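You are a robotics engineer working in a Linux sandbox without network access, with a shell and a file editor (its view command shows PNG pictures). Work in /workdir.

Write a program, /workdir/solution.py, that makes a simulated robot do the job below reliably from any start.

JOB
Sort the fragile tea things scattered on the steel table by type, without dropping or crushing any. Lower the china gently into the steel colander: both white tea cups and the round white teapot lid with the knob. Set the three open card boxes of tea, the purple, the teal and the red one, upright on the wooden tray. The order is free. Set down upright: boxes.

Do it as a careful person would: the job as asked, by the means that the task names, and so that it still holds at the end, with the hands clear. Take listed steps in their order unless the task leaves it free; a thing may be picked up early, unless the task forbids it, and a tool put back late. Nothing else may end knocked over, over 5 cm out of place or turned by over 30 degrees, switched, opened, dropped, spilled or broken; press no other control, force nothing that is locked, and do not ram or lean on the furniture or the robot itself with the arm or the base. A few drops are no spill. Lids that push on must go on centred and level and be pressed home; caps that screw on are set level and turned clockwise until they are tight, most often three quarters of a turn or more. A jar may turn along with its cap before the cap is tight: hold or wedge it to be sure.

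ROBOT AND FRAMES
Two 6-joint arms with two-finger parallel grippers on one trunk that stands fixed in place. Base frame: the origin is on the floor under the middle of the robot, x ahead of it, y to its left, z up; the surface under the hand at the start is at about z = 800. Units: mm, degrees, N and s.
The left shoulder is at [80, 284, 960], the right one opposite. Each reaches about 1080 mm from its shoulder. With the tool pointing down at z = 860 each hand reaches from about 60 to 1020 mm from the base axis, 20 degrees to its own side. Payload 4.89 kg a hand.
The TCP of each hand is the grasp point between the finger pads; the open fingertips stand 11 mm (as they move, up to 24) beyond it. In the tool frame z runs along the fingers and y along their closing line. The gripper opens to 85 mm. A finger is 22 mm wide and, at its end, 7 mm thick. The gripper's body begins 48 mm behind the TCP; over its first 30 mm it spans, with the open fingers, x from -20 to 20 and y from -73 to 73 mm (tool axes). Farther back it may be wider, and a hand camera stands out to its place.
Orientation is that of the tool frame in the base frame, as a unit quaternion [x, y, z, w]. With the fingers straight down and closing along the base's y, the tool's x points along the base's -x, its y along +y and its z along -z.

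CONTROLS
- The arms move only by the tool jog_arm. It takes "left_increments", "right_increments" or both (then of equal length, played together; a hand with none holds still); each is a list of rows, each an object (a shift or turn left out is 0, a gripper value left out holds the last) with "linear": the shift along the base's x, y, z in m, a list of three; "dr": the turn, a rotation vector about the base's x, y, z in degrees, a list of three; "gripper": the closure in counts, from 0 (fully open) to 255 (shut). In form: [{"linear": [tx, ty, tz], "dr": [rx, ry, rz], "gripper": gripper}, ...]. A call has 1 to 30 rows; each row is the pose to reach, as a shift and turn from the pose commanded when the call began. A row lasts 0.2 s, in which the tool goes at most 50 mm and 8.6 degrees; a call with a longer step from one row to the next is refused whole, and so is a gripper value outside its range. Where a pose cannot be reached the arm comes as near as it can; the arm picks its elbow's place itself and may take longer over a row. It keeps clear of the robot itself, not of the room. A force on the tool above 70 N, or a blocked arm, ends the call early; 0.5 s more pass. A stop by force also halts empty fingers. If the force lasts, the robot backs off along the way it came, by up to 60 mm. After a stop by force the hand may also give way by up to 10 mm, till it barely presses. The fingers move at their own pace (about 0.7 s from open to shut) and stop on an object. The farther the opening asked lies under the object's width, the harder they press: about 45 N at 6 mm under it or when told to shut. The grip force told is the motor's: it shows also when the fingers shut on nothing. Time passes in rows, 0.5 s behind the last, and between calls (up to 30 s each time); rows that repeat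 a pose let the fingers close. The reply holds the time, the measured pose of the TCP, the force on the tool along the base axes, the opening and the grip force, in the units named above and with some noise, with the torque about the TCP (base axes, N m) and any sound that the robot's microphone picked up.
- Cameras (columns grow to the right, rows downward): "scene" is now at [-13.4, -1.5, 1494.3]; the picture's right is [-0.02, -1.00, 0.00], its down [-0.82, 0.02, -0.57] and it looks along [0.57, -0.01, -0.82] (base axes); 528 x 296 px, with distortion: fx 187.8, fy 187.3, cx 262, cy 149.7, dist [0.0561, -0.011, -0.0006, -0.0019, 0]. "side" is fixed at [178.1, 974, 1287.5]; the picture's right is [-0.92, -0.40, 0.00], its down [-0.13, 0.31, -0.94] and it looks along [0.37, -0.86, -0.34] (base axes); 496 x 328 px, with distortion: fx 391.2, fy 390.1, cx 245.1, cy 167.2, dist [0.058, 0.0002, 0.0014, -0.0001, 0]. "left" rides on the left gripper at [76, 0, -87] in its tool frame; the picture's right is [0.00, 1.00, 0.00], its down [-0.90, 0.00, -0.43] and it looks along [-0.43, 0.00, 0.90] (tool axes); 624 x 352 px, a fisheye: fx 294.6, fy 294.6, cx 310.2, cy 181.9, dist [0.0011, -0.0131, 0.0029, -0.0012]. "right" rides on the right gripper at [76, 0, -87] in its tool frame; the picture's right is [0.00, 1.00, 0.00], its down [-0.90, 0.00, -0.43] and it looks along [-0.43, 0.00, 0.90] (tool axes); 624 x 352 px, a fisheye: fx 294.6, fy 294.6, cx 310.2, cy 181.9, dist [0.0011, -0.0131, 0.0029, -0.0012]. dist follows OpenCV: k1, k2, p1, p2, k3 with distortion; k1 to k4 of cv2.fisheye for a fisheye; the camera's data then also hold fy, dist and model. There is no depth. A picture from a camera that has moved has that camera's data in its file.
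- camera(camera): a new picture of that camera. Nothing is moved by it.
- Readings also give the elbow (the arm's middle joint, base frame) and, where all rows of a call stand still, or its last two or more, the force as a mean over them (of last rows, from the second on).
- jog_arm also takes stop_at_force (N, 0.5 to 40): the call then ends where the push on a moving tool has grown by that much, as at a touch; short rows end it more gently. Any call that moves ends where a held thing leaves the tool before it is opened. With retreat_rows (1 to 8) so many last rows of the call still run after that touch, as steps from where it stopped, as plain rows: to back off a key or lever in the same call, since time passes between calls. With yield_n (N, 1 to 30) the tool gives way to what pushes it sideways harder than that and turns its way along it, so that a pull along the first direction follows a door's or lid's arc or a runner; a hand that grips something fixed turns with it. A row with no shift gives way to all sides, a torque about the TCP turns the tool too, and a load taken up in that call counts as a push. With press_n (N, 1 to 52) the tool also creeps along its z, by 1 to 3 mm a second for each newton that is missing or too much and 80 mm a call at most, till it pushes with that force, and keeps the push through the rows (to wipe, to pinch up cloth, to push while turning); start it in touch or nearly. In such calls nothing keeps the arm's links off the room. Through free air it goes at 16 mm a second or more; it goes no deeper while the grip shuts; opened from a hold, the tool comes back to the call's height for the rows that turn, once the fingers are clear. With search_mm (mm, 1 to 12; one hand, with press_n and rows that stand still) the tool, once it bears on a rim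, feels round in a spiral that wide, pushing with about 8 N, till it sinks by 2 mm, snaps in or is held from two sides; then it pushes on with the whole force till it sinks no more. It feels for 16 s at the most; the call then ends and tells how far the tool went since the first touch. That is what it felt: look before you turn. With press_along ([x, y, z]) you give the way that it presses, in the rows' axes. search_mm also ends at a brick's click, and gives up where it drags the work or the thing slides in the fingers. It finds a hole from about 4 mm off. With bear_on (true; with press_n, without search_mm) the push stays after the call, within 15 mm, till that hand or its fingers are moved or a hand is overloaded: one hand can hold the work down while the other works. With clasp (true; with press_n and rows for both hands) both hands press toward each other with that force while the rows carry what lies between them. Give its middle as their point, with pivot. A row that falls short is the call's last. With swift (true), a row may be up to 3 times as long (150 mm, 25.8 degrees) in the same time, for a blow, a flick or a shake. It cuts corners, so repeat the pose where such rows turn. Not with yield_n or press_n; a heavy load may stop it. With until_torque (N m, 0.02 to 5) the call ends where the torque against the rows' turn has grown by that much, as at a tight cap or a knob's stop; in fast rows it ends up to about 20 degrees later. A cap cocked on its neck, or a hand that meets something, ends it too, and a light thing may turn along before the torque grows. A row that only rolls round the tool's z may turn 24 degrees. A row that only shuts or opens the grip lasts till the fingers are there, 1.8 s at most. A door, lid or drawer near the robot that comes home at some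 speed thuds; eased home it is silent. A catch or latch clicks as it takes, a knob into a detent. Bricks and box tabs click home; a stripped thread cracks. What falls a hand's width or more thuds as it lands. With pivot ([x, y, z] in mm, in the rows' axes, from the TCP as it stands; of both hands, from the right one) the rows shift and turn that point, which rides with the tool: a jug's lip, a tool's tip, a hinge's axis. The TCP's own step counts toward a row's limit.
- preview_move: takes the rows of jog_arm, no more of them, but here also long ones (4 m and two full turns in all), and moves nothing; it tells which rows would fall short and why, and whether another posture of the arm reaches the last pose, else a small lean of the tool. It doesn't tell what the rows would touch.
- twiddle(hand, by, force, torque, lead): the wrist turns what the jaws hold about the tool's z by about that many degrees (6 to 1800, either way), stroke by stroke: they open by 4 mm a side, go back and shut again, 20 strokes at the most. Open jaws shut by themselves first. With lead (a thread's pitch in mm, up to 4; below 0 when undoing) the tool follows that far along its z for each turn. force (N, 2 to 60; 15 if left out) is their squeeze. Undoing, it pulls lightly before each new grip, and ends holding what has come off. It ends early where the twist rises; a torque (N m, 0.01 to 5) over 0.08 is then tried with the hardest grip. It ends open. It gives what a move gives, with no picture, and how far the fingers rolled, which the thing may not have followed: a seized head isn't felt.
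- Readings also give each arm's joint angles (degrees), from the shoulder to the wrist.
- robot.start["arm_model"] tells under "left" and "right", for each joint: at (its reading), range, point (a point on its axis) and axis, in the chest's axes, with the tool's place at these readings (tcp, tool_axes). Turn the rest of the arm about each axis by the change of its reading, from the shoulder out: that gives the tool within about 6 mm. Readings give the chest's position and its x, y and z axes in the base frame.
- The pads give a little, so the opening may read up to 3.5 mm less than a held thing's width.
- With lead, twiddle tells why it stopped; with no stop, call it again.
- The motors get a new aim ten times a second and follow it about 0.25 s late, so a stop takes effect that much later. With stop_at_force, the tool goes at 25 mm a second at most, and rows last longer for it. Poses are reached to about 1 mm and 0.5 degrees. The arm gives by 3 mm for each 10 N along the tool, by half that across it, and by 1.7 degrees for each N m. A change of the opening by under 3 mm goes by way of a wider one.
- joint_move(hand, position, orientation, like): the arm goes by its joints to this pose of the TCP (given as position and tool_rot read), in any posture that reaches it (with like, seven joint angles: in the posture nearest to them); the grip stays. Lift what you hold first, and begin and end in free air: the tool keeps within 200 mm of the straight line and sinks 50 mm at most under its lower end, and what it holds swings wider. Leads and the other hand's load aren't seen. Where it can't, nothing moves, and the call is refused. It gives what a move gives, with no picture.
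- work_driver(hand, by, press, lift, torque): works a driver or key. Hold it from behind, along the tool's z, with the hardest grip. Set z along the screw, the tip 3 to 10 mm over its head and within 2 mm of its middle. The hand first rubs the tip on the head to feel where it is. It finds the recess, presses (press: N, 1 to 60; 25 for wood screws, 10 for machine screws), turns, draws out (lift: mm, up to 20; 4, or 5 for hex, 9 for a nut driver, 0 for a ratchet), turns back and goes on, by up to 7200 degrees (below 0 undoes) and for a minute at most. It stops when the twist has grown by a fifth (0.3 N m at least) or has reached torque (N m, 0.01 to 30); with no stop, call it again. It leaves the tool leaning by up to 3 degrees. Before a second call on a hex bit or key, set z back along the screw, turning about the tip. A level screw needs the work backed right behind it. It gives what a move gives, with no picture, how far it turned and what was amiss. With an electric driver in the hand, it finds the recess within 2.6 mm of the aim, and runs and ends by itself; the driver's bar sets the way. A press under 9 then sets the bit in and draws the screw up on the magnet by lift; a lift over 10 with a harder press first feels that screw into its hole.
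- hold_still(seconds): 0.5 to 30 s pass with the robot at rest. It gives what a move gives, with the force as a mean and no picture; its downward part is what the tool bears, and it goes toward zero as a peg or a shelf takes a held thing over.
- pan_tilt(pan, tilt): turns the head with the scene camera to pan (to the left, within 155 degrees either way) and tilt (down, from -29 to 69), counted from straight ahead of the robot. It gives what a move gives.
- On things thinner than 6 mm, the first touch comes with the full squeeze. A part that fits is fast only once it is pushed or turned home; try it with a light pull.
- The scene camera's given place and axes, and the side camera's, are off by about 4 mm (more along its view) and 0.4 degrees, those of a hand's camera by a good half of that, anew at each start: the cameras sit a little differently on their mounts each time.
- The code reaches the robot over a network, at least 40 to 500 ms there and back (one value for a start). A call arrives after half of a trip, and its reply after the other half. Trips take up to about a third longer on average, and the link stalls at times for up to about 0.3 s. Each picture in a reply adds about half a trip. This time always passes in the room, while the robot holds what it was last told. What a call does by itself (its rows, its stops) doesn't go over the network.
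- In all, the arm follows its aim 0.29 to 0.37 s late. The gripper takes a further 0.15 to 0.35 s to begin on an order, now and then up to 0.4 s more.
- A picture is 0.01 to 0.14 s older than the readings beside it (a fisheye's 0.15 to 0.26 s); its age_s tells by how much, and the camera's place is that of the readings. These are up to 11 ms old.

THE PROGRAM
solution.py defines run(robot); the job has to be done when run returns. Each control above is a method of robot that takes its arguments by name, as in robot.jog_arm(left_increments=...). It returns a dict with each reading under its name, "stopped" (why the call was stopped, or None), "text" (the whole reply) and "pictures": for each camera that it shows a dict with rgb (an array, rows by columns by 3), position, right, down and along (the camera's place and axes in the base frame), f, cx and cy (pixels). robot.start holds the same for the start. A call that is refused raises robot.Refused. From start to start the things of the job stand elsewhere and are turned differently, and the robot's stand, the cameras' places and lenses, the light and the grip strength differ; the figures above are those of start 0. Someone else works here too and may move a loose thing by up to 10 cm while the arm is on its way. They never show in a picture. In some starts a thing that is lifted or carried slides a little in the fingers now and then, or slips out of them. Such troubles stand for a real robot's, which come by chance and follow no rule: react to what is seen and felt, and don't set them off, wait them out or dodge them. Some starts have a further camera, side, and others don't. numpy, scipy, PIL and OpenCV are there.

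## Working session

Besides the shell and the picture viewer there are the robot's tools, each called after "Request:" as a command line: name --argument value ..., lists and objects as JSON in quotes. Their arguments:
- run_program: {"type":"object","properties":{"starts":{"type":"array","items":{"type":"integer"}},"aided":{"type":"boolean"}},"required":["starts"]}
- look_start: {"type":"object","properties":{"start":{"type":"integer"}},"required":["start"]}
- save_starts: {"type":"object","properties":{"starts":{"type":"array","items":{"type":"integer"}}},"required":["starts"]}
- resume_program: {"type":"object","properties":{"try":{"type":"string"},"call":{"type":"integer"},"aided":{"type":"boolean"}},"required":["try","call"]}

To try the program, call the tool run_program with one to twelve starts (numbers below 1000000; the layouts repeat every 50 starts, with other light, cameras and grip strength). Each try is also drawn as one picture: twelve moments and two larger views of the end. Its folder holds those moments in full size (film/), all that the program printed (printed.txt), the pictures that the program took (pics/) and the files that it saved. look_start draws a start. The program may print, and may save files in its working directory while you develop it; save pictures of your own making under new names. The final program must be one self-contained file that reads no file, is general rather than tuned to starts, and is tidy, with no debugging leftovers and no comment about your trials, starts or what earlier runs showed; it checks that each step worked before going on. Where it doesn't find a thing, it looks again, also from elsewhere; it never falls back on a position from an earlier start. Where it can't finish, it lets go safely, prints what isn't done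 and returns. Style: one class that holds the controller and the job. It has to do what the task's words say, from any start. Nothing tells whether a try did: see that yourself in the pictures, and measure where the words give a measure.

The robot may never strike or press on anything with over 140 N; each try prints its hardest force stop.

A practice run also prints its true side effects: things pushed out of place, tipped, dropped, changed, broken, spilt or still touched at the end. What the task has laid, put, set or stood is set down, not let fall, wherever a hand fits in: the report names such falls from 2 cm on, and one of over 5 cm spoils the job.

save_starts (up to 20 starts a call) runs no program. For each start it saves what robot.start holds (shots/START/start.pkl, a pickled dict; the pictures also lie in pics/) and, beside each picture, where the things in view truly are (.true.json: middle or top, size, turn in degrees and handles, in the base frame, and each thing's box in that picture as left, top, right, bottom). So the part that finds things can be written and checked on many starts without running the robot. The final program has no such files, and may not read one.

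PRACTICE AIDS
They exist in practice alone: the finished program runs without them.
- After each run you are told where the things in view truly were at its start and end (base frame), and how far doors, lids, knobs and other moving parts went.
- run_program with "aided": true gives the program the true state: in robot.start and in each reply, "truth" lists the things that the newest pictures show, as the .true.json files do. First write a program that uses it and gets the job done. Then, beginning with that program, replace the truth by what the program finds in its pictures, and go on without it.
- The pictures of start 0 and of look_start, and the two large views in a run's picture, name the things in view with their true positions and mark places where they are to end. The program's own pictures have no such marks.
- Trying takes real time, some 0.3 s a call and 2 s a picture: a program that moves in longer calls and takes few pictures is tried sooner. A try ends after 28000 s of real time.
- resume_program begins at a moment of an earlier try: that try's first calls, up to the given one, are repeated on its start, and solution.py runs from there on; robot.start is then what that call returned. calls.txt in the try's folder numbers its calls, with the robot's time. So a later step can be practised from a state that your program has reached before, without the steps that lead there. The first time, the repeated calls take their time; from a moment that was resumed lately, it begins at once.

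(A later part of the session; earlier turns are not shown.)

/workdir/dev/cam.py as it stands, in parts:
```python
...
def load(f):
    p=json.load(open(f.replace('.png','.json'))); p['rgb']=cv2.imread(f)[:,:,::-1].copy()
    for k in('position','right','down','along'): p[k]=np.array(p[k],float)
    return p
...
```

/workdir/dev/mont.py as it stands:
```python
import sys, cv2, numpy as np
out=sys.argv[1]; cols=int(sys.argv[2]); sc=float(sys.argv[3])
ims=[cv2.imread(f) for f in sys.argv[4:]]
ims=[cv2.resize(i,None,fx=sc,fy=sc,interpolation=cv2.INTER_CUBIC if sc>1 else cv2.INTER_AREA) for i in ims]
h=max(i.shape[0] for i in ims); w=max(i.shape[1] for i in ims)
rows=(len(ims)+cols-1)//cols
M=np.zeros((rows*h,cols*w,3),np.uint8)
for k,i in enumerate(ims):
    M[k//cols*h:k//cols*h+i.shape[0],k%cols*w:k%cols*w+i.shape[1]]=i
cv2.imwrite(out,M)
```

View /workdir/view/a.png

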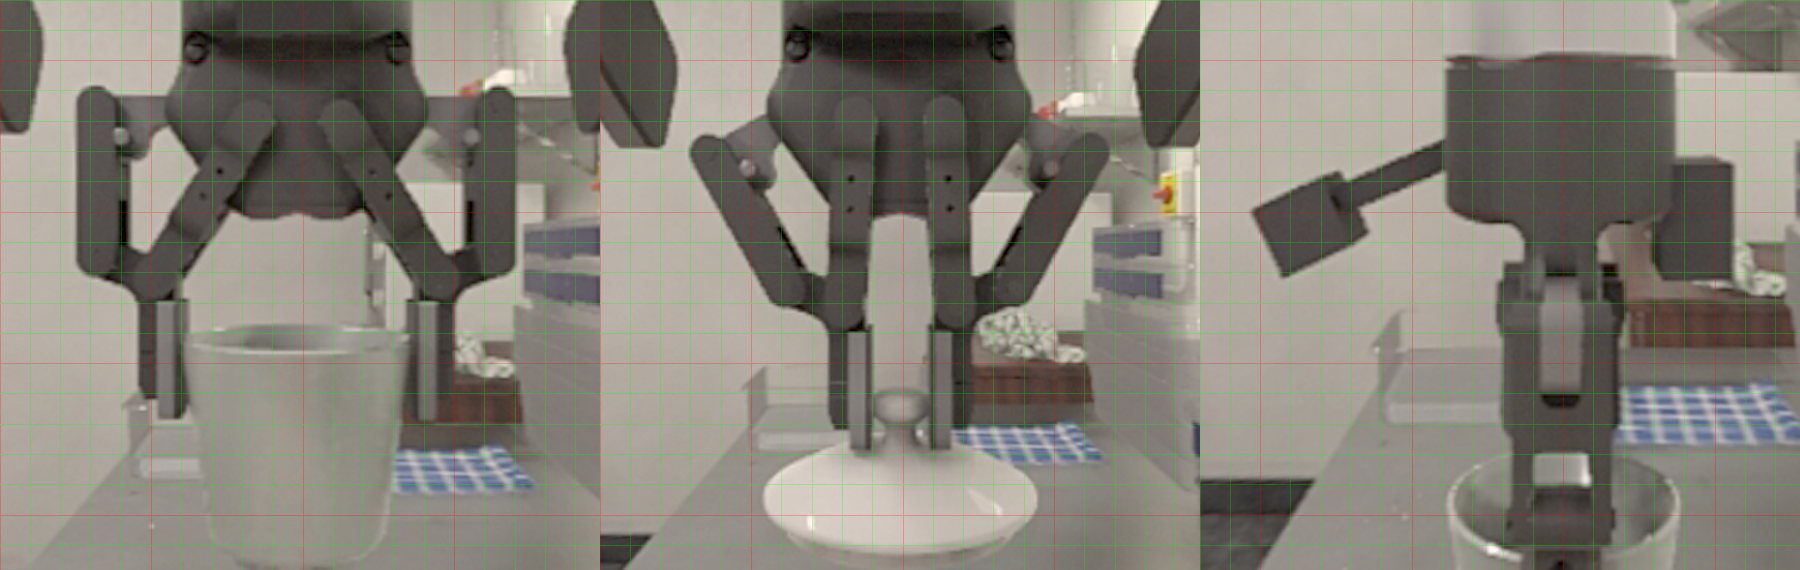

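```bash
cd /workdir; cat > dev/aided1.py <<'E'
import numpy as np, json
from scipy.spatial.transform import Rotation as R
DOWN=R.from_quat([0,1,0,0])
def ori(yaw): return R.from_euler('z',yaw,degrees=True)*DOWN
def wrap(a,p=360): return (a+p/2)%p-p/2
def unit(a): return np.array([np.cos(np.radians(a)),np.sin(np.radians(a))])
class Job:
    def __init__(s,robot):
        s.r=robot; s.last=robot.start; s.log=[]; s.known=[]
        s.cmd={h:np.array(list(s.last[h+'_position'])+[0.]) for h in('left','right')}
        s.note(robot.start)
    def note(s,r):
        if 'left_position' in r: s.last=r
        for t in r.get('truth',[]):
            if t['name'] not in('tea box','tea cup','teapot lid','colander','wooden tray'): continue
            same=[k for k in s.known if k['name']==t['name']]
            n={'tea box':3,'tea cup':2}.get(t['name'],1)
            d=[np.linalg.norm(np.subtract(k['centre'],t['centre'])) for k in same]
            held=[k for k in same if k.get('held')]
            if len(same)<n and (not d or min(d)>50): s.known.append(dict(t)); continue
            k=same[int(np.argmin(d))]
            if held and min(d)>3: k=held[0]
            dd=np.linalg.norm(np.subtract(k['centre'],t['centre']))
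            if dd>6 and not k.get('held'): print('   !! moved',s.last['time_s'],k['name'],k['centre'],k['yaw'],'->',t['centre'],t['yaw'],t['tilt'])
            k.update(t)
        return r
    def say(s,h,tag='',k=None):
        r=s.last
        print(tag,'t',r['time_s'],h,r[h+'_position'],'F',r[h+'_force'],'gap',r[h+'_finger_gap'],'grip',r[h+'_gripper_force'],(r['stopped'] or '')[:150],[ (a,b) for a,b in r.items() if 'sound' in a or 'hear' in a],(k['centre'],k['yaw'],k['tilt']) if k else '')
    def move(s,goals,gap=None,step=40,force=None,hold=0):
        d={h:np.array(g,float)-s.cmd[h] for h,g in goals.items()}
        n=max(max(np.linalg.norm(v[:3])/step,abs(v[3])/7.5) for v in d.values())
        n=max(1,int(np.ceil(n if force else n*1.5+1)))
        u=np.arange(1,n+1)/n
        if not force: u=u*u*(3-2*u)
        u=list(u)+[1]*hold; u0=0
        for i in range(0,len(u),30):
            kw={}
            for h,v in d.items():
                rows=[dict(linear=list(v[:3]*(a-u0)/1000),dr=[0,0,v[3]*(a-u0)]) for a in u[i:i+30]]
                if gap is not None:
                    for r in rows: r['gripper']=s.counts(gap)
                kw[h+'_increments']=rows
            if force: kw['stop_at_force']=force
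            u0=u[i:i+30][-1]
            r=s.note(s.r.jog_arm(**kw))
            if r['stopped']:
                for h,v in d.items():
                    if not force or 'force on the tool changed' not in r['stopped']: print('STOP',r['text'])
                    m=np.array(r[h+'_position']); L=v[:3]@v[:3]
                    a=np.clip((m-s.cmd[h][:3])@v[:3]/L,0,1) if L>1 else 0
                    s.cmd[h]=s.cmd[h]+a*v
                    x=R.from_quat(r[h+'_tool_rot']).apply([-1,0,0])
                    s.cmd[h][3]+=wrap(np.degrees(np.arctan2(x[1],x[0]))-s.cmd[h][3])
                return False
        for h,g in goals.items():
            s.cmd[h]=np.array(g,float)
            if np.linalg.norm(s.cmd[h][:3]-r[h+'_position'])>6: print('SHORT',h,g,r['text'])
        return True
    def exact(s,h,g,**k):
        if not s.move({h:g},hold=1,**k): return False
        e=np.array(g[:3],float)-s.last[h+'_position']
        if np.linalg.norm(e)>1: s.note(s.r.jog_arm(**{h+'_increments':[dict(linear=list(e/1000))]*2}))
        return True
    @staticmethod
    def counts(gap): return int(np.clip(round((85.2-gap)*3),0,255))
    def grip(s,h,gap): s.note(s.r.jog_arm(**{h+'_increments':[dict(gripper=s.counts(gap))]}))
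    def cam(s,h,tag):
        r=s.note(s.r.camera(camera=h))
        s.log.append(dict(cam=h,tag=tag,pos=list(map(float,r['pictures'][h]['position'])),truth=r['truth'],known=json.loads(json.dumps(s.known)),gap=s.last[h+'_finger_gap'],tcp=s.last[h+'_position'],rot=s.last[h+'_tool_rot']))
        json.dump(s.log,open('log.json','w'))
    def dist(s,k,P):
        d=P[:,:2]-k['centre'][:2]; a=unit(k['yaw']); l=np.abs(d@a); w=np.abs(d@[-a[1],a[0]])
        def rect(L,W):
            q=np.stack([l-L,w-W],1); return np.linalg.norm(np.maximum(q,0),axis=1)+np.minimum(q.max(1),0)
        if k['name'] in('tea box','wooden tray'): f=rect(k['size'][0]/2,k['size'][1]/2)
        else: f=np.hypot(l,w)-k['size'][1]/2
        if k['name']=='colander': f=np.minimum(f,rect(150,35))
        return np.maximum(f,P[:,2]-k['foot_top_z'][1])
    def clearance(s,g,gap,skip):
        w=gap/2; tip=11+(85-gap)*.2
        pts=[(x,sy*y,z) for sy in(-1,1) for x,y,z in[(x,y,z) for x in(-11,0,11) for y,z in((w,tip),(w+8,tip),(w+15,tip-8),(w+15,-15))]+[(x,y,z) for x in(-15,15) for y,z in((min(w+35,75),tip-45),(74,-72))]]
        pts+=[(x,y,z) for y in(-15,15) for x,z in((92,-79),(103,-100),(65,-92),(-56,-78))]
        P=ori(g[3]).apply(pts)+g[:3]
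        return min(s.dist(k,P).min() for k in s.known if k is not skip)
    def plan(s,h,k):
        c=np.array(k['centre'][:2]); opts=[]
        lo,hi=(-88,165) if h=='right' else(-130,110)
        if k['name']=='tea box':
            for yaw in [wrap(k['yaw'],180)+a for a in(-180,0,180)]:
                if lo<=yaw<=hi or (lo-10<=yaw<=hi and c[1]<100):
                    for o in(0,-10,10,-20,20,-30,30):
                        g=np.array([*(c+o*unit(yaw)),860,yaw]); opts.append((min(s.clearance(g,85,k),15)-abs(o)*.15-abs(yaw)*.01,g))
        else:
            z,gap=(856,85) if k['name']=='tea cup' else(848,40)
            for yaw in range(lo,hi,10):
                g=np.array([*c,z,yaw]); opts.append((min(s.clearance(g,gap,k),20)-abs(yaw)*.02,g))
        return max(opts,key=lambda o:o[0])
    def pick(s,h,k):
        gap,sq={'tea box':(85,61.5),'tea cup':(85,70.5),'teapot lid':(40,15)}[k['name']]
        for attempt in range(4):
            sc,g=s.plan(h,k); print('plan',k['name'],k['centre'],k['tilt'],sc,g)
            back=-unit(g[3])*0
            s.move({h:[*s.cmd[h][:2],max(s.cmd[h][2],1000),s.cmd[h][3]]})
            s.move({h:[*g[:2],1000,g[3]]},hold=1,gap=85); s.cam(h,'hover '+k['name'])
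            _,g2=s.plan(h,k)
            if np.linalg.norm(g2[:2]-g[:2])>8: continue
            top=k['foot_top_z'][1]
            s.exact(h,[*g[:2],top+40,g[3]],gap=gap); s.cam(h,'close '+k['name'])
            _,g2=s.plan(h,k)
            if np.linalg.norm(g2[:2]-g[:2])>4: continue
            ok=s.move({h:g},step=5,force=4); s.say(h,'down',k)
            if not ok: continue
            k['held']=True
            s.grip(h,sq); s.say(h,'grip',k); s.cam(h,'grip '+k['name'])
            ok=s.move({h:g+[0,0,150 if h=='left' else 135,0]},step=25); s.say(h,'lift',k)
            if ok and s.last[h+'_gripper_force']>5: return g
            k['held']=False; s.grip(h,85); s.cam(h,'lost '+k['name'])
        return None
    def put(s,h,k,g,target,floor):
        gap={'tea box':85,'tea cup':85,'teapot lid':40}[k['name']]
        z=s.cmd[h][2]
        ok=s.move({h:[*target()[:2],z,target()[2]]},step=30,hold=1); s.say(h,'carried',k); s.cam(h,'carry '+k['name'])
        if not ok or s.last[h+'_gripper_force']<5:
            k['held']=False; s.grip(h,85); s.cam(h,'lost '+k['name']); return False
        t=target(); zf=g[2]+floor-800
        s.exact(h,[*t[:2],zf+(70 if h=='left' else 30),t[2]],step=25); s.say(h,'above',k)
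        ok=s.move({h:[*t[:2],zf-8,t[2]]},step=3,force=1.5 if h=='left' else 2.5); s.say(h,f'set {s.last[h+"_position"][2]-zf:.1f}',k); s.cam(h,'set '+k['name'])
        s.grip(h,gap); s.say(h,'open',k)
        s.move({h:s.cmd[h]+[0,0,35,0]},step=10)
        s.move({h:[*t[:2],1030,t[2]]},hold=1); s.cam(h,'after '+k['name']); s.say(h,'after',k)
        k['held']=False
        return True
    def run(s):
        for l,r in(([520,380,1200,0],[500,-250,1200,0]),([740,420,1200,0],[720,-220,1200,0]),([700,150,1200,0],[520,-420,1200,0]),([480,400,1200,0],[480,20,1200,0])):
            s.move({'left':l,'right':r},hold=1); s.cam('left','survey'); s.cam('right','survey')
        s.cam('scene','survey') if False else None
        s.move({'left':[450,560,1150,0]})
        one=lambda n:[k for k in s.known if k['name']==n]
        tray=one('wooden tray')[0]; col=one('colander')[0]
        todo=one('tea box'); slots=[-1,0,1]
        for _ in range(6):
            if not todo: break
            k=max(todo,key=lambda k:min(s.plan('right',k)[0],8))
            g=s.pick('right',k)
            if g is None: todo.remove(k); continue
            off=(np.array(k['centre'][:2])-g[:2])@unit(g[3])
            def target():
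                yaw=wrap(tray['yaw']+90,180)
                return [*(np.array(tray['centre'][:2])+slots[0]*125*unit(yaw+90)),yaw]
            if s.put('right',k,g,target,812): slots.pop(0); todo.remove(k)
        s.move({'right':[480,-420,1150,0]})
        todo=one('teapot lid')+one('tea cup'); slots=[(0,38,90),(-40,-22,0),(40,-22,0)]
        slots=[(36,0,0),(-22,-40,60),(-22,40,-60)]
        for _ in range(6):
            if not todo: break
            k=todo[0]; g=s.pick('left',k)
            if g is None: todo.remove(k); continue
            target=lambda:[col['centre'][0]+slots[0][0],col['centre'][1]+slots[0][1],slots[0][2]]
            if s.put('left',k,g,target,822): slots.pop(0); todo.remove(k)
        s.move({'left':[col['centre'][0]+10,col['centre'][1],1080,0]},hold=1); s.cam('left','end')
        for k in s.known: print('END',k['name'],np.subtract(k['centre'],[*col['centre'][:2],0]) if k['name'].startswith('teap') or k['name']=='tea cup' else k['centre'],k['yaw'],k['tilt'])
def run(robot): Job(robot).run()
E
cp dev/aided1.py solution.py
```

```text
(no output)
```

Request:
run_program --starts '[0,1,2]' --aided true

```text
start 0: the program ran to its end; ended at 278 s after 137 calls; force stops 0; side effects: none; picture: runs/005_start0/film.png
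truly, at the start (base frame, mm): tea box middle [413.0, 208.0, 839.0], turned 98.0 degrees; wooden tray middle [520.0, -320.0, 831.0], turned -90.0 degrees; tea box middle [821.0, -169.0, 839.0], turned -167.0 degrees; tea box middle [453.0, 0.0, 839.0], turned -105.0 degrees; tea cup middle [655.0, 525.0, 835.0], turned -146.0 degrees; colander middle [790.0, 80.0, 862.0], turned -90.0 degrees; tea cup middle [554.0, 232.0, 835.0], turned 40.0 degrees; teapot lid middle [576.0, 49.0, 820.0], turned 103.0 degrees; measuring spoon middle [469.0, 328.0, 803.0], turned 0.0 degrees; measuring spoon middle [472.0, 399.0, 803.0], turned 0.0 degrees
truly, at the end (base frame, mm): tea box middle [521.0, -444.0, 848.0], turned 180.0 degrees; wooden tray middle [520.0, -320.0, 831.0], turned -90.0 degrees; tea box middle [520.0, -319.0, 848.0], turned -180.0 degrees; tea box middle [521.0, -195.0, 848.0], turned 180.0 degrees; tea cup middle [766.0, 41.0, 862.0], turned -84.0 degrees; colander middle [790.0, 80.0, 862.0], turned -90.0 degrees; tea cup middle [767.0, 118.0, 867.0], turned -19.0 degrees; teapot lid middle [810.0, 81.0, 842.0], turned 101.0 degrees; front handle of the herb box middle [915.0, 429.0, 897.0], turned to 0.0 degrees (shut 0.0, open 95.0); rock sugar tub middle [750.0, -360.0, 835.0], turned -87.0 degrees
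truly, parts that move: front handle of the herb box turns from 0 (shut) to 95 (open) degrees: 0 at the start, 0 to 0 on the way, 0 at the end; kettle lid turns from 0 (shut) to 82 (open) degrees: -0 at the start, -0 to -0 on the way, -0 at the end; kettle switch turns from 0 (shut) to 14 (open) degrees: 0 at the start, 0 to 0 on the way, 0 at the end; kitchen scale tare button slides from 0 (shut) to 2 (open) mm: -0 at the start, -0 to -0 on the way, -0 at the end; front handle of the first large storage box turns from 0 (shut) to 95 (open) degrees: 0 at the start, 0 to 0 on the way, 0 at the end; front handle of the second large storage box turns from 0 (shut) to 95 (open) degrees: 0 at the start, 0 to 0 on the way, 0 at the end
  [] ([655.0, 525.0, 835.0], -146.0, 0)
grip t 207.5 left [651.7, 525.7, 856.6] F [-0.9, -0.1, 0.0] gap 73.9 grip 20.8  [] ([655.0, 526.0, 835.0], -146.0, 0)
lift t 211.1 left [652.4, 525.1, 1007.1] F [0.9, -0.5, -1.4] gap 73.9 grip 20.2  [] ([656.0, 525.0, 985.0], -146.0, 0)
carried t 217.6 left [767.6, 39.3, 1007.4] F [0.6, 0.2, -2.1] gap 73.9 grip 20.5  [] ([769.0, 42.0, 985.0], -86.0, 0)
above t 221.8 left [768.5, 40.5, 948.3] F [0.7, -0.3, -1.5] gap 73.9 grip 20.5  [] ([770.0, 43.0, 926.0], -86.0, 0)
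set 15.1 t 226.8 left [767.6, 40.9, 893.1] F [-0.2, -0.3, -0.3] gap 73.9 grip 20.9 stopped in row 20 (left hand): the force on the tool changed by as much as was asked; the commanded pose now lies on the row's line, as far along as t [] ([769.0, 44.0, 871.0], -86.0, 0)
open t 228.8 left [768.7, 40.9, 892.9] F [-0.3, -0.1, 0.5] gap 85.1 grip 0.0  [] ([766.0, 41.0, 862.0], -84.0, 25)
after t 233.4 left [769.9, 39.9, 1029.0] F [-0.7, -1.1, -0.2] gap 85.1 grip 0.0  [] ([766.0, 41.0, 862.0], -84.0, 25)
plan tea cup [554.0, 232.0, 835.0] 0 20.0 [554. 232. 856.   0.]
down t 247.2 left [552.3, 232.6, 856.3] F [0.1, 0.0, 0.3] gap 85.1 grip 0.1  [] ([554.0, 232.0, 835.0], 40.0, 0)
grip t 248.8 left [552.4, 232.6, 856.5] F [-0.1, -0.4, 0.0] gap 73.2 grip 12.8  [] ([554.0, 232.0, 835.0], 40.0, 0)
lift t 252.4 left [551.2, 231.8, 1007.2] F [-0.2, -0.4, -0.4] gap 73.2 grip 12.8  [] ([553.0, 232.0, 985.0], 40.0, 0)
carried t 256.4 left [766.0, 120.1, 1006.2] F [0.7, 0.1, -1.3] gap 73.2 grip 12.6  [] ([767.0, 119.0, 984.0], -19.0, 0)
above t 260.6 left [768.4, 120.6, 948.2] F [-0.6, 0.1, -0.6] gap 73.2 grip 12.8  [] ([769.0, 119.0, 926.0], -19.0, 0)
set 12.5 t 265.8 left [769.1, 120.2, 890.5] F [-0.5, -0.3, 0.2] gap 73.2 grip 12.5 stopped in row 21 (left hand): the force on the tool changed by as much as was asked; the commanded pose now lies on the row's line, as far along as t [] ([770.0, 119.0, 869.0], -19.0, 0)
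open t 268.1 left [769.6, 120.9, 890.7] F [-0.7, 0.0, 0.2] gap 85.1 grip 0.1  [] ([767.0, 118.0, 867.0], -19.0, 6)
after t 272.9 left [770.3, 121.0, 1032.1] F [1.3, 0.0, -0.2] gap 85.1 grip 0.1  [] ([767.0, 118.0, 867.0], -19.0, 6)
END tea box [521.0, -444.0, 848.0] 180.0 0
END wooden tray [520.0, -320.0, 831.0] -90.0 0
END tea box [520.0, -319.0, 848.0] -180.0 0
END tea box [521.0, -195.0, 848.0] 180.0 0
END tea cup [-24. -39. 862.] -84.0 25
END colander [790.0, 80.0, 862.0] -90.0 0
END tea cup [-23.  38. 867.] -19.0 6
END teapot lid [ 20.   1. 842.] 101.0 0

start 1: the program crashed; ended at 196 s after 96 calls; force stops 0; side effects: cup is still touched; picture: runs/005_start1/film.png
truly, at the start (base frame, mm): tea box middle [563.0, 229.0, 839.0], turned 18.0 degrees; wooden tray middle [620.0, -270.0, 831.0], turned -90.0 degrees; tea box middle [889.0, -146.0, 839.0], turned 83.0 degrees; tea box middle [546.0, 55.0, 839.0], turned -164.0 degrees; tea cup middle [893.0, 585.0, 835.0], turned 123.0 degrees; colander middle [890.0, 130.0, 862.0], turned -90.0 degrees; tea cup middle [720.0, 353.0, 835.0], turned -10.0 degrees; teapot lid middle [691.0, 49.0, 820.0], turned 75.0 degrees; measuring spoon middle [569.0, 378.0, 803.0], turned 0.0 degrees; measuring spoon middle [572.0, 449.0, 803.0], turned 0.0 degrees
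truly, at the end (base frame, mm): tea box middle [620.0, -396.0, 848.0], turned 0.0 degrees; wooden tray middle [620.0, -270.0, 831.0], turned -90.0 degrees; tea box middle [620.0, -272.0, 848.0], turned 0.0 degrees; tea box middle [620.0, -145.0, 848.0], turned 180.0 degrees; tea cup middle [893.0, 585.0, 835.0], turned 124.0 degrees; colander middle [890.0, 130.0, 862.0], turned -90.0 degrees; tea cup middle [720.0, 353.0, 835.0], turned -10.0 degrees; teapot lid middle [910.0, 126.0, 842.0], turned 75.0 degrees; front handle of the herb box middle [1015.0, 479.0, 897.0], turned to 0.0 degrees (shut 0.0, open 95.0); herb box middle [1124.0, 496.0, 863.0], turned -81.0 degrees; measuring spoon middle [572.0, 449.0, 803.0], turned 0.0 degrees; dish cloth middle [869.0, 902.0, 803.0]; measuring spoon middle [569.0, 378.0, 803.0], turned 0.0 degrees; front handle of the first large storage box middle [1025.0, 895.0, 1040.0], turned to 0.0 degrees (shut 0.0, open 95.0); food tub middle [1139.0, 894.0, 865.0], turned -91.0 degrees; food tub middle [1139.0, 894.0, 901.0], turned -90.0 degrees
truly, parts that move: front handle of the herb box turns from 0 (shut) to 95 (open) degrees: 0 at the start, 0 to 0 on the way, 0 at the end; kettle switch turns from 0 (shut) to 14 (open) degrees: 0 at the start, 0 to 0 on the way, 0 at the end; kitchen scale tare button slides from 0 (shut) to 2 (open) mm: -0 at the start, -0 to -0 on the way, -0 at the end; kettle lid turns from 0 (shut) to 82 (open) degrees: -0 at the start, -0 to -0 on the way, -0 at the end; front handle of the first large storage box turns from 0 (shut) to 95 (open) degrees: 0 at the start, 0 to 0 on the way, 0 at the end; front handle of the second large storage box turns from 0 (shut) to 95 (open) degrees: 0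 at the start, 0 to 0 on the way, 0 at the end
372.9, 530.6, 1225.5]
right_position: [479.9, -421.1, 1149.5]
right_tool_rot: [-0.001, 1.0, 0.001, 0.001]
right_force: [0.3, 0.3, 0.7]
right_moment: [0.03, -0.02, -0.03]
right_finger_gap: 84.7
right_gripper_force: 0.1
right_joint angles: [-18.9, -12.8, 0.0, 100.3, 87.6, 89.8, -19.0]
right_elbow: [-25.7, -382.6, 1375.3]
left joints allow a turn about the tool's z of: [150.0, -190.0]
chest position: [-0.0, 0.0, 960.0]
chest axes: [[1.0, 0.0, 0.0], [0.0, 1.0, 0.0], [0.0, 0.0, 1.0]]
head pan, tilt: [0.8, 35.4]
SHORT left [np.float64(893.0), np.float64(585.0), 909.0, np.float64(0.0)] time_s: 195.2
left_position: [874.8, 582.1, 831.6]
left_tool_rot: [-0.001, 1.0, -0.001, 0.009]
left_force: [-0.9, 1.5, 3.3]
left_moment: [0.08, -0.04, 0.05]
left_finger_gap: 85.3
left_gripper_force: 1.4
left_joint angles: [-20.6, 54.8, 0.0, 55.0, 110.7, 89.6, -20.6]
left_elbow: [387.3, 533.3, 1206.7]
right_position: [479.7, -421.2, 1149.6]
right_tool_rot: [-0.001, 1.0, 0.001, 0.001]
right_force: [0.2, -1.5, 0.0]
right_moment: [0.01, 0.0, 0.0]
right_finger_gap: 84.7
right_gripper_force: 0.1
right_joint angles: [-18.9, -12.8, 0.0, 100.3, 87.6, 89.8, -19.0]
right_elbow: [-25.7, -382.6, 1375.3]
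left joints allow a turn about the tool's z of: [150.0, -190.0]
chest position: [-0.1, 0.0, 960.0]
chest axes: [[1.0, 0.0, 0.0001], [0.0, 1.0, 0.0], [-0.0001, 0.0, 1.0]]
head pan, tilt: [0.8, 35.4]
Traceback (most recent call last):
  File "solution.py", line 163, in run
    def run(robot): Job(robot).run()
                    ~~~~~~~~~~~~~~^^
  File "solution.py", line 157, in run
    k=todo[0]; g=s.pick('left',k)
                 ~~~~~~^^^^^^^^^^
  File "solution.py", line 109, in pick
    s.exact(h,[*g[:2],top+40,g[3]],gap=gap); s.cam(h,'close '+k['name'])
    ~~~~~~~^^^^^^^^^^^^^^^^^^^^^^^^^^^^^^^^
  File "solution.py", line 63, in exact
    if np.linalg.norm(e)>1: s.note(s.r.jog_arm(**{h+'_increments':[dict(linear=list(e/1000))]*2}))
                                   ~~~~~~~~~~~^^^^^^^^^^^^^^^^^^^^^^^^^^^^^^^^^^^^^^^^^^^^^^^^^^^
Refused: row 1 steps farther than a row can; nothing moved

start 2: the program crashed; ended at 148 s after 89 calls; force stops 0; side effects: teapot lid is still touched; picture: runs/005_start2/film.png
truly, at the start (base frame, mm): tea box middle [456.0, 219.0, 839.0], turned -6.0 degrees; wooden tray middle [570.0, -320.0, 831.0], turned -90.0 degrees; tea box middle [818.0, -241.0, 839.0], turned 0.0 degrees; tea box middle [479.0, 5.0, 839.0], turned -148.0 degrees; tea cup middle [750.0, 322.0, 835.0], turned 8.0 degrees; colander middle [867.0, -6.0, 862.0], turned 93.0 degrees; tea cup middle [596.0, 233.0, 835.0], turned -173.0 degrees; teapot lid middle [636.0, 87.0, 820.0], turned -153.0 degrees; measuring spoon middle [519.0, 328.0, 803.0], turned 0.0 degrees; measuring spoon middle [522.0, 399.0, 803.0], turned 0.0 degrees
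truly, at the end (base frame, mm): tea box middle [570.0, -446.0, 848.0], turned 0.0 degrees; wooden tray middle [570.0, -320.0, 831.0], turned -90.0 degrees; tea box middle [580.0, -320.0, 848.0], turned 0.0 degrees; tea box middle [570.0, -194.0, 848.0], turned 180.0 degrees; tea cup middle [750.0, 322.0, 835.0], turned 8.0 degrees; colander middle [867.0, -6.0, 862.0], turned 93.0 degrees; tea cup middle [596.0, 233.0, 835.0], turned -173.0 degrees; teapot lid middle [840.0, 16.0, 911.0], turned -153.0 degrees; rock sugar tub middle [800.0, -360.0, 835.0], turned -87.0 degrees; front handle of the herb box middle [965.0, 429.0, 897.0], turned to 0.0 degrees (shut 0.0, open 95.0); measuring spoon middle [519.0, 328.0, 803.0], turned 0.0 degrees
truly, parts that move: front handle of the herb box turns from 0 (shut) to 95 (open) degrees: 0 at the start, 0 to 0 on the way, 0 at the end; kettle switch turns from 0 (shut) to 14 (open) degrees: 0 at the start, 0 to 0 on the way, 0 at the end; kitchen scale tare button slides from 0 (shut) to 2 (open) mm: -0 at the start, -0 to -0 on the way, -0 at the end; kettle lid turns from 0 (shut) to 82 (open) degrees: -0 at the start, -0 to -0 on the way, -0 at the end
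.02, -0.03, -0.01]
right_finger_gap: 84.6
right_gripper_force: 0.0
right_joint angles: [-18.4, -12.7, 0.0, 100.4, 87.8, 90.0, -18.3]
right_elbow: [-23.3, -383.0, 1376.3]
left joints allow a turn about the tool's z of: [190.0, -150.0]
chest position: [-0.0, -0.0, 960.0]
chest axes: [[1.0, 0.0, 0.0], [0.0, 1.0, 0.0], [0.0, 0.0, 1.0]]
head pan, tilt: [-12.8, 47.3]
carried t 145.7 left [841.9, 15.3, 996.0] F [-0.6, -0.1, -1.4] gap 19.6 grip 21.7  [] ([840.0, 15.0, 969.0], -153.0, 1)
SHORT left [903.0, -6.0, np.float64(940.0), 0] time_s: 147.9
left_position: [841.1, 15.6, 938.5]
left_tool_rot: [0.0, 1.0, -0.001, 0.004]
left_force: [0.2, -0.5, -0.1]
left_moment: [0.01, 0.01, 0.02]
left_finger_gap: 19.6
left_gripper_force: 21.8
left_joint angles: [18.6, 62.1, 0.0, 24.8, 87.5, 90.1, 18.6]
left_elbow: [415.3, 292.0, 1159.1]
right_position: [480.5, -418.5, 1148.5]
right_tool_rot: [0.001, 1.0, 0.0, 0.001]
right_force: [0.2, 0.5, -0.1]
right_moment: [0.02, 0.0, 0.0]
right_finger_gap: 84.6
right_gripper_force: 0.0
right_joint angles: [-18.4, -12.7, 0.0, 100.4, 87.8, 90.0, -18.3]
right_elbow: [-23.3, -383.0, 1376.3]
left joints allow a turn about the tool's z of: [190.0, -150.0]
chest position: [-0.1, -0.0, 960.0]
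chest axes: [[1.0, 0.0, 0.0], [0.0, 1.0, 0.0], [0.0, 0.0, 1.0]]
head pan, tilt: [-12.8, 47.3]
Traceback (most recent call last):
  File "solution.py", line 163, in run
    def run(robot): Job(robot).run()
                    ~~~~~~~~~~~~~~^^
  File "solution.py", line 160, in run
    if s.put('left',k,g,target,822): slots.pop(0); todo.remove(k)
       ~~~~~^^^^^^^^^^^^^^^^^^^^^^^
  File "solution.py", line 127, in put
    s.exact(h,[*t[:2],zf+(70 if h=='left' else 30),t[2]],step=25); s.say(h,'above',k)
    ~~~~~~~^^^^^^^^^^^^^^^^^^^^^^^^^^^^^^^^^^^^^^^^^^^^^^^^^^^^^^
  File "solution.py", line 63, in exact
    if np.linalg.norm(e)>1: s.note(s.r.jog_arm(**{h+'_increments':[dict(linear=list(e/1000))]*2}))
                                   ~~~~~~~~~~~^^^^^^^^^^^^^^^^^^^^^^^^^^^^^^^^^^^^^^^^^^^^^^^^^^^
Refused: row 1 steps farther than a row can; nothing moved
```

```bash
cd /workdir; ls runs; for D in $(ls -d runs/*|tail -3); do echo $D; grep -a '^set\|^after\|^END\|!!\|STOP\|SHORT\|^plan' $D/printed.txt | sed 's/stopped in row.*got//; s/stopped in row.*line[^[]*//' | cut -c1-200; done
```

```text
002_start0
003_start0
004_start0
005_start0
005_start1
005_start2
runs/005_start0
plan tea box [413.0, 208.0, 839.0] 0 14.18 [413. 208. 860. -82.]
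set -2.1 t 59.0 right [520.2, -444.4, 869.9] F [-0.3, 0.8, -0.5] gap 65.0 grip 20.8 [] ([521.0, -444.0, 848.0], 180.0, 0)
after t 66.0 right [519.0, -443.3, 1028.5] F [-0.2, 0.0, 0.4] gap 85.2 grip 0.0  [] ([521.0, -444.0, 848.0], 180.0, 0)
plan tea box [821.0, -169.0, 839.0] 0 14.87 [ 821. -169.  860.   13.]
set -0.5 t 99.2 right [519.6, -320.2, 871.5] F [0.2, 0.1, -1.9] gap 64.7 grip 20.6 [] ([520.0, -320.0, 848.0], -180.0, 0)
after t 106.5 right [519.4, -319.4, 1032.1] F [-0.1, -0.4, -0.5] gap 85.5 grip 0.1  [] ([520.0, -319.0, 848.0], -180.0, 0)
plan tea box [453.0, 0.0, 839.0] 0 14.25 [453.   0. 860.  75.]
set -3.8 t 139.6 right [521.3, -195.1, 868.2] F [-0.3, -0.2, 2.7] gap 64.8 grip 20.3 [] ([521.0, -195.0, 848.0], -180.0, 0)
after t 146.8 right [520.7, -194.4, 1031.3] F [0.1, 0.2, 0.3] gap 85.1 grip 0.1  [] ([521.0, -195.0, 848.0], 180.0, 0)
plan teapot lid [576.0, 49.0, 820.0] 0 20.0 [576.  49. 848.   0.]
set 18.7 t 183.9 left [827.2, 79.3, 888.7] F [0.8, -0.2, -0.3] gap 19.0 grip 25.8 [] ([828.0, 79.0, 861.0], 104.0, 0)
after t 190.7 left [828.2, 80.2, 1030.8] F [0.2, 1.0, 0.4] gap 40.0 grip 0.1  [] ([806.0, 78.0, 842.0], 102.0, 0)
plan tea cup [655.0, 525.0, 835.0] 0 20.0 [655. 525. 856.   0.]
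set 15.1 t 226.8 left [767.6, 40.9, 893.1] F [-0.2, -0.3, -0.3] gap 73.9 grip 20.9 [] ([769.0, 44.0, 871.0], -86.0, 0)
after t 233.4 left [769.9, 39.9, 1029.0] F [-0.7, -1.1, -0.2] gap 85.1 grip 0.0  [] ([766.0, 41.0, 862.0], -84.0, 25)
plan tea cup [554.0, 232.0, 835.0] 0 20.0 [554. 232. 856.   0.]
set 12.5 t 265.8 left [769.1, 120.2, 890.5] F [-0.5, -0.3, 0.2] gap 73.2 grip 12.5 [] ([770.0, 119.0, 869.0], -19.0, 0)
after t 272.9 left [770.3, 121.0, 1032.1] F [1.3, 0.0, -0.2] gap 85.1 grip 0.1  [] ([767.0, 118.0, 867.0], -19.0, 6)
END tea box [521.0, -444.0, 848.0] 180.0 0
END wooden tray [520.0, -320.0, 831.0] -90.0 0
END tea box [520.0, -319.0, 848.0] -180.0 0
END tea box [521.0, -195.0, 848.0] 180.0 0
END tea cup [-24. -39. 862.] -84.0 25
END colander [790.0, 80.0, 862.0] -90.0 0
END tea cup [-23.  38. 867.] -19.0 6
END teapot lid [ 20.   1. 842.] 101.0 0
runs/005_start1
plan tea box [563.0, 229.0, 839.0] 0 14.82 [563. 229. 860.  18.]
set -2.5 t 55.2 right [620.0, -395.5, 869.5] F [-0.9, 0.5, 1.8] gap 65.3 grip 13.6 [] ([620.0, -396.0, 848.0], 0.0, 0)
after t 62.3 right [619.2, -395.8, 1031.6] F [0.6, -0.3, 0.1] gap 84.8 grip 0.0  [] ([620.0, -396.0, 848.0], 0.0, 0)
plan tea box [889.0, -146.0, 839.0] 0 14.17 [ 889. -146.  860.   83.]
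set -3.1 t 94.7 right [619.9, -271.6, 868.9] F [0.5, -0.1, -1.1] gap 65.3 grip 14.9 [] ([620.0, -272.0, 848.0], 0.0, 0)
after t 102.2 right [619.8, -271.5, 1028.9] F [-0.3, 0.1, 0.0] gap 84.4 grip 0.1  [] ([620.0, -272.0, 848.0], 0.0, 0)
plan tea box [546.0, 55.0, 839.0] 0 14.84 [546.  55. 860.  16.]
set -2.4 t 132.9 right [620.6, -145.0, 869.6] F [-0.6, 0.8, 1.6] gap 64.8 grip 14.7 [] ([621.0, -145.0, 848.0], 180.0, 0)
after t 140.0 right [621.0, -146.1, 1030.6] F [0.1, -0.6, -0.1] gap 84.7 grip 0.1  [] ([620.0, -145.0, 848.0], 180.0, 0)
plan teapot lid [691.0, 49.0, 820.0] 0 20.0 [691.  49. 848.   0.]
SHORT left [926.0, 130.0, np.float64(998.0), 0] time_s: 168.7
SHORT left [926.0, 130.0, np.float64(940.0), 0] time_s: 171.6
set 0.3 t 178.8 left [909.7, 126.1, 870.3] F [0.2, -0.3, 0.3] gap 19.0 grip 19.1 [] ([909.0, 126.0, 842.0], 75.0, 0)
SHORT left [ 9.26000000e+02  1.30000000e+02  9.05300000e+02 -1.14593354e-01] time_s: 183.5
SHORT left [926.0, 130.0, 1030, 0] time_s: 185.2
after t 185.2 left [907.5, 125.7, 950.2] F [-0.2, 0.5, -0.9] gap 40.3 grip 0.0  [] ([910.0, 126.0, 842.0], 75.0, 0)
plan tea cup [893.0, 585.0, 835.0] 0 20.0 [893. 585. 856.   0.]
SHORT left [np.float64(926.0), np.float64(130.0), np.float64(1030.0), np.float64(0.0)] time_s: 187.1
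SHORT left [np.float64(893.0), np.float64(585.0), 1000, np.float64(0.0)] time_s: 192.2
SHORT left [np.float64(893.0), np.float64(585.0), 909.0, np.float64(0.0)] time_s: 195.2
runs/005_start2
plan tea box [456.0, 219.0, 839.0] 0 14.94 [456. 219. 860.  -6.]
set -3.3 t 49.1 right [569.1, -445.6, 868.7] F [-1.1, 0.4, -0.1] gap 65.1 grip 14.8 [] ([570.0, -446.0, 848.0], 0.0, 0)
after t 55.1 right [568.4, -447.2, 1030.9] F [0.1, 0.0, 0.6] gap 84.9 grip 0.1  [] ([570.0, -446.0, 848.0], 0.0, 0)
plan tea box [818.0, -241.0, 839.0] 0 13.5 [ 808. -241.  860.    0.]
set -3.9 t 82.1 right [569.8, -320.3, 868.1] F [-0.9, 0.9, 1.4] gap 65.1 grip 16.6 [] ([580.0, -320.0, 848.0], 0.0, 0)
after t 88.3 right [569.1, -320.4, 1028.9] F [-0.5, -0.2, 0.6] gap 84.1 grip 0.2  [] ([580.0, -320.0, 848.0], 0.0, 0)
plan tea box [479.0, 5.0, 839.0] 0 14.68 [479.   5. 860.  32.]
set -2.5 t 115.7 right [570.4, -193.4, 869.5] F [0.4, 1.2, -0.4] gap 64.8 grip 15.9 [] ([570.0, -194.0, 848.0], 180.0, 0)
after t 121.8 right [569.5, -194.7, 1030.8] F [0.4, -0.3, 0.0] gap 84.6 grip 0.1  [] ([570.0, -194.0, 848.0], 180.0, 0)
plan teapot lid [636.0, 87.0, 820.0] 0 20.0 [636.  87. 848.   0.]
SHORT left [903.0, -6.0, np.float64(998.0), 0] time_s: 145.7
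SHORT left [903.0, -6.0, np.float64(940.0), 0] time_s: 147.9
```

```bash
cd /workdir; grep -a -A8 '^SHORT' runs/005_start1/printed.txt | grep -a 'left_pos\|left_joint' | head -8; P=runs/005_start0/pics; python3 dev/mont.py view/a.png 3 1 $(ls $P/*left.png | tail -19 | sed -n '2p;3p;4p;6p;8p;10p;12p;17p;19p')
```

```text
left_position: [886.6, 119.2, 997.9]
left_joint angles: [11.3, 67.8, 0.0, 4.5, 72.8, 90.1, 11.2]
left_position: [888.2, 119.0, 940.3]
left_joint angles: [11.3, 62.7, 0.0, 23.3, 86.5, 90.1, 11.2]
left_position: [909.4, 125.1, 906.4]
left_joint angles: [10.6, 69.1, 0.0, 15.7, 85.2, 90.1, 10.6]
left_position: [907.5, 125.7, 950.2]
left_joint angles: [10.6, 73.1, 0.0, 1.1, 75.0, 90.1, 10.5]
```

View /workdir/view/a.png

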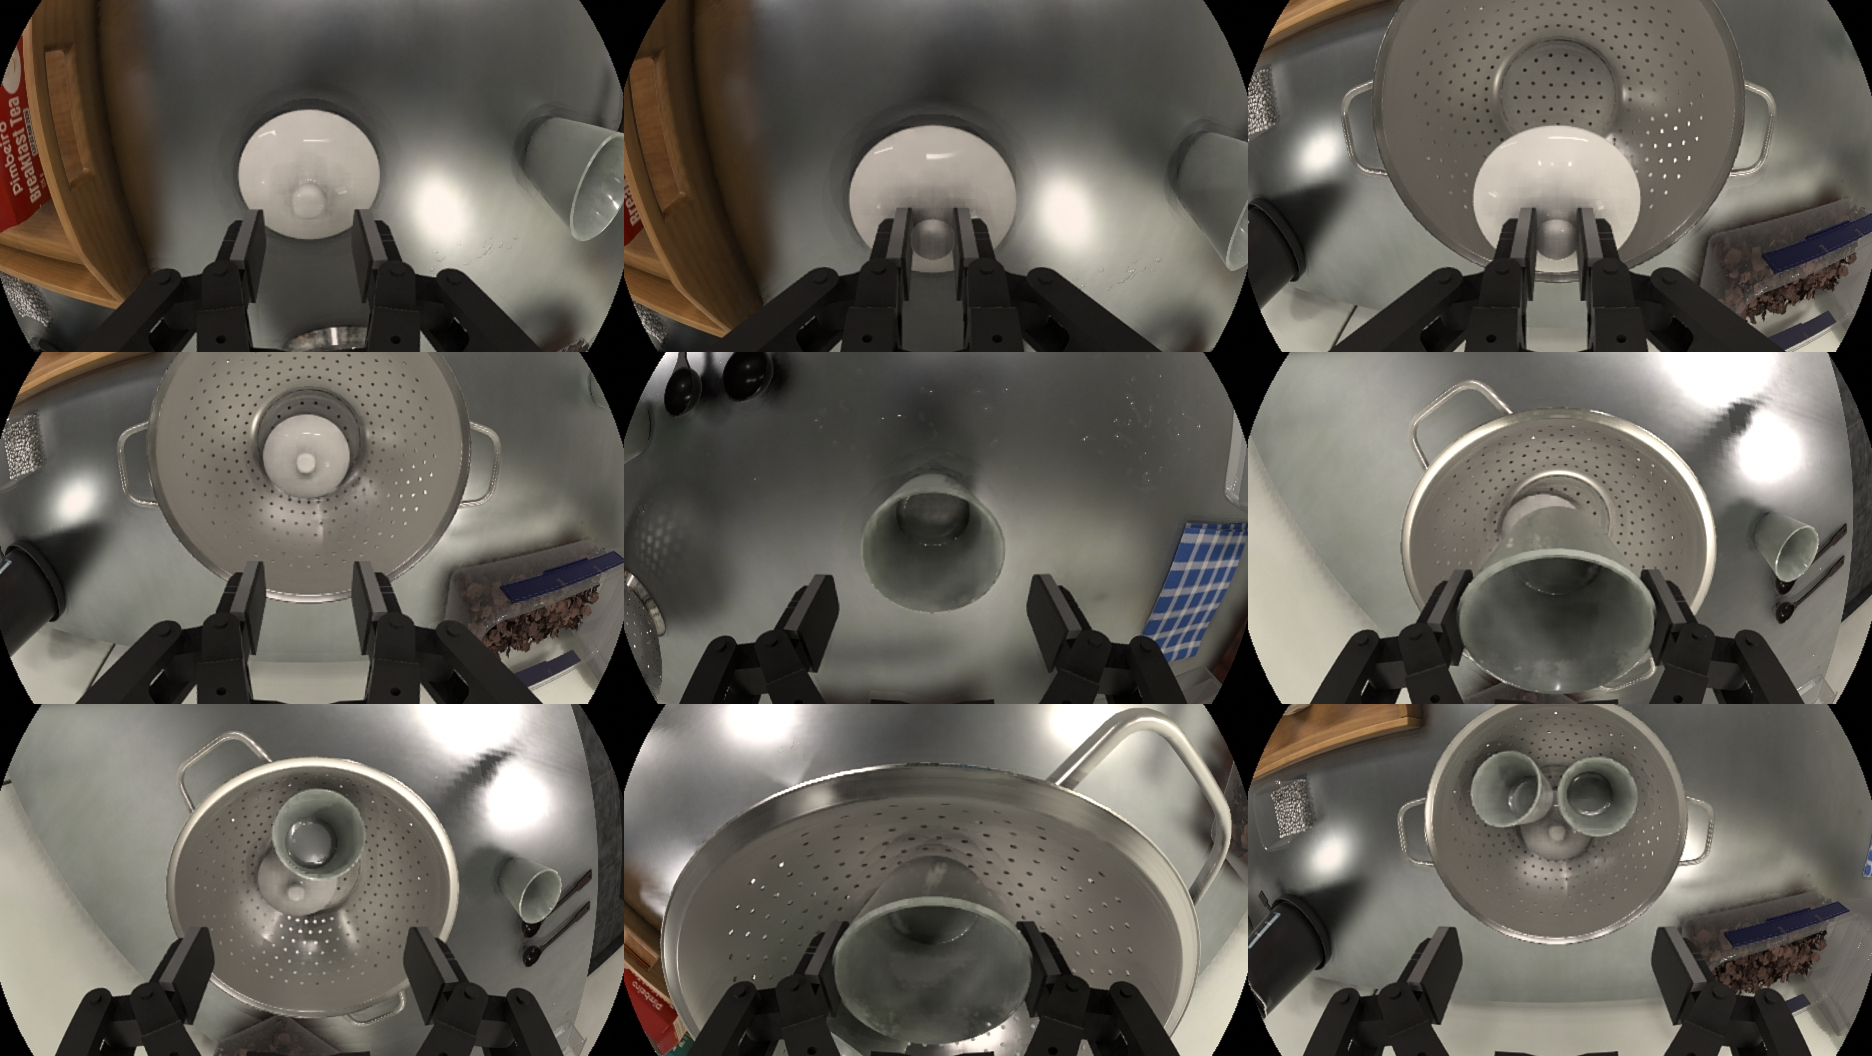

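```bash
cd /workdir; cat > dev/data.py <<'E'
import json, glob, os, numpy as np, sys
sys.path.insert(0,'/workdir/dev')
from cam import *
def runlog(d):
    L=json.load(open(d+'/log.json'))
    fs=sorted((f for f in glob.glob(d+'/pics/*.png') if not os.path.basename(f).startswith('000_')),key=lambda f:int(os.path.basename(f).split('_')[0]))
    out=[]
    for e,f in zip(L,fs):
        e['file']=f; out.append(e)
    return out
E
python3 - <<'E'
import sys; sys.path.insert(0,'dev')
from data import *
rows=[]
for d in ('runs/005_start0','runs/005_start1','runs/005_start2'):
    L=runlog(d); row=[]
    for e in L:
        if e['tag'] in('hover tea box','close tea box'):
            p=load(e['file']); assert np.allclose(p['position'],e['pos'])
            t=min((t for t in e['truth'] if t['name']=='tea box'),key=lambda t:np.hypot(*(np.array(t['centre'][:2])-e['tcp'][:2])))
            a=np.radians(t['yaw']); u=[np.cos(a),np.sin(a),0]; v=[-u[1],u[0],0]
            im=rect(p,[*t['centre'][:2],878],v,u,(-60,60),(-95,95),0.4,grid=0,gain=1.4)
            cv2.rectangle(im,(int(27/.4),int(25/.4)),(int(93/.4),int(165/.4)),(0,255,0),1)
            row.append(im)
    rows.append(np.hstack(row))
cv2.imwrite('view/a.png',np.vstack(rows))
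E
```

```text
(no output)
```

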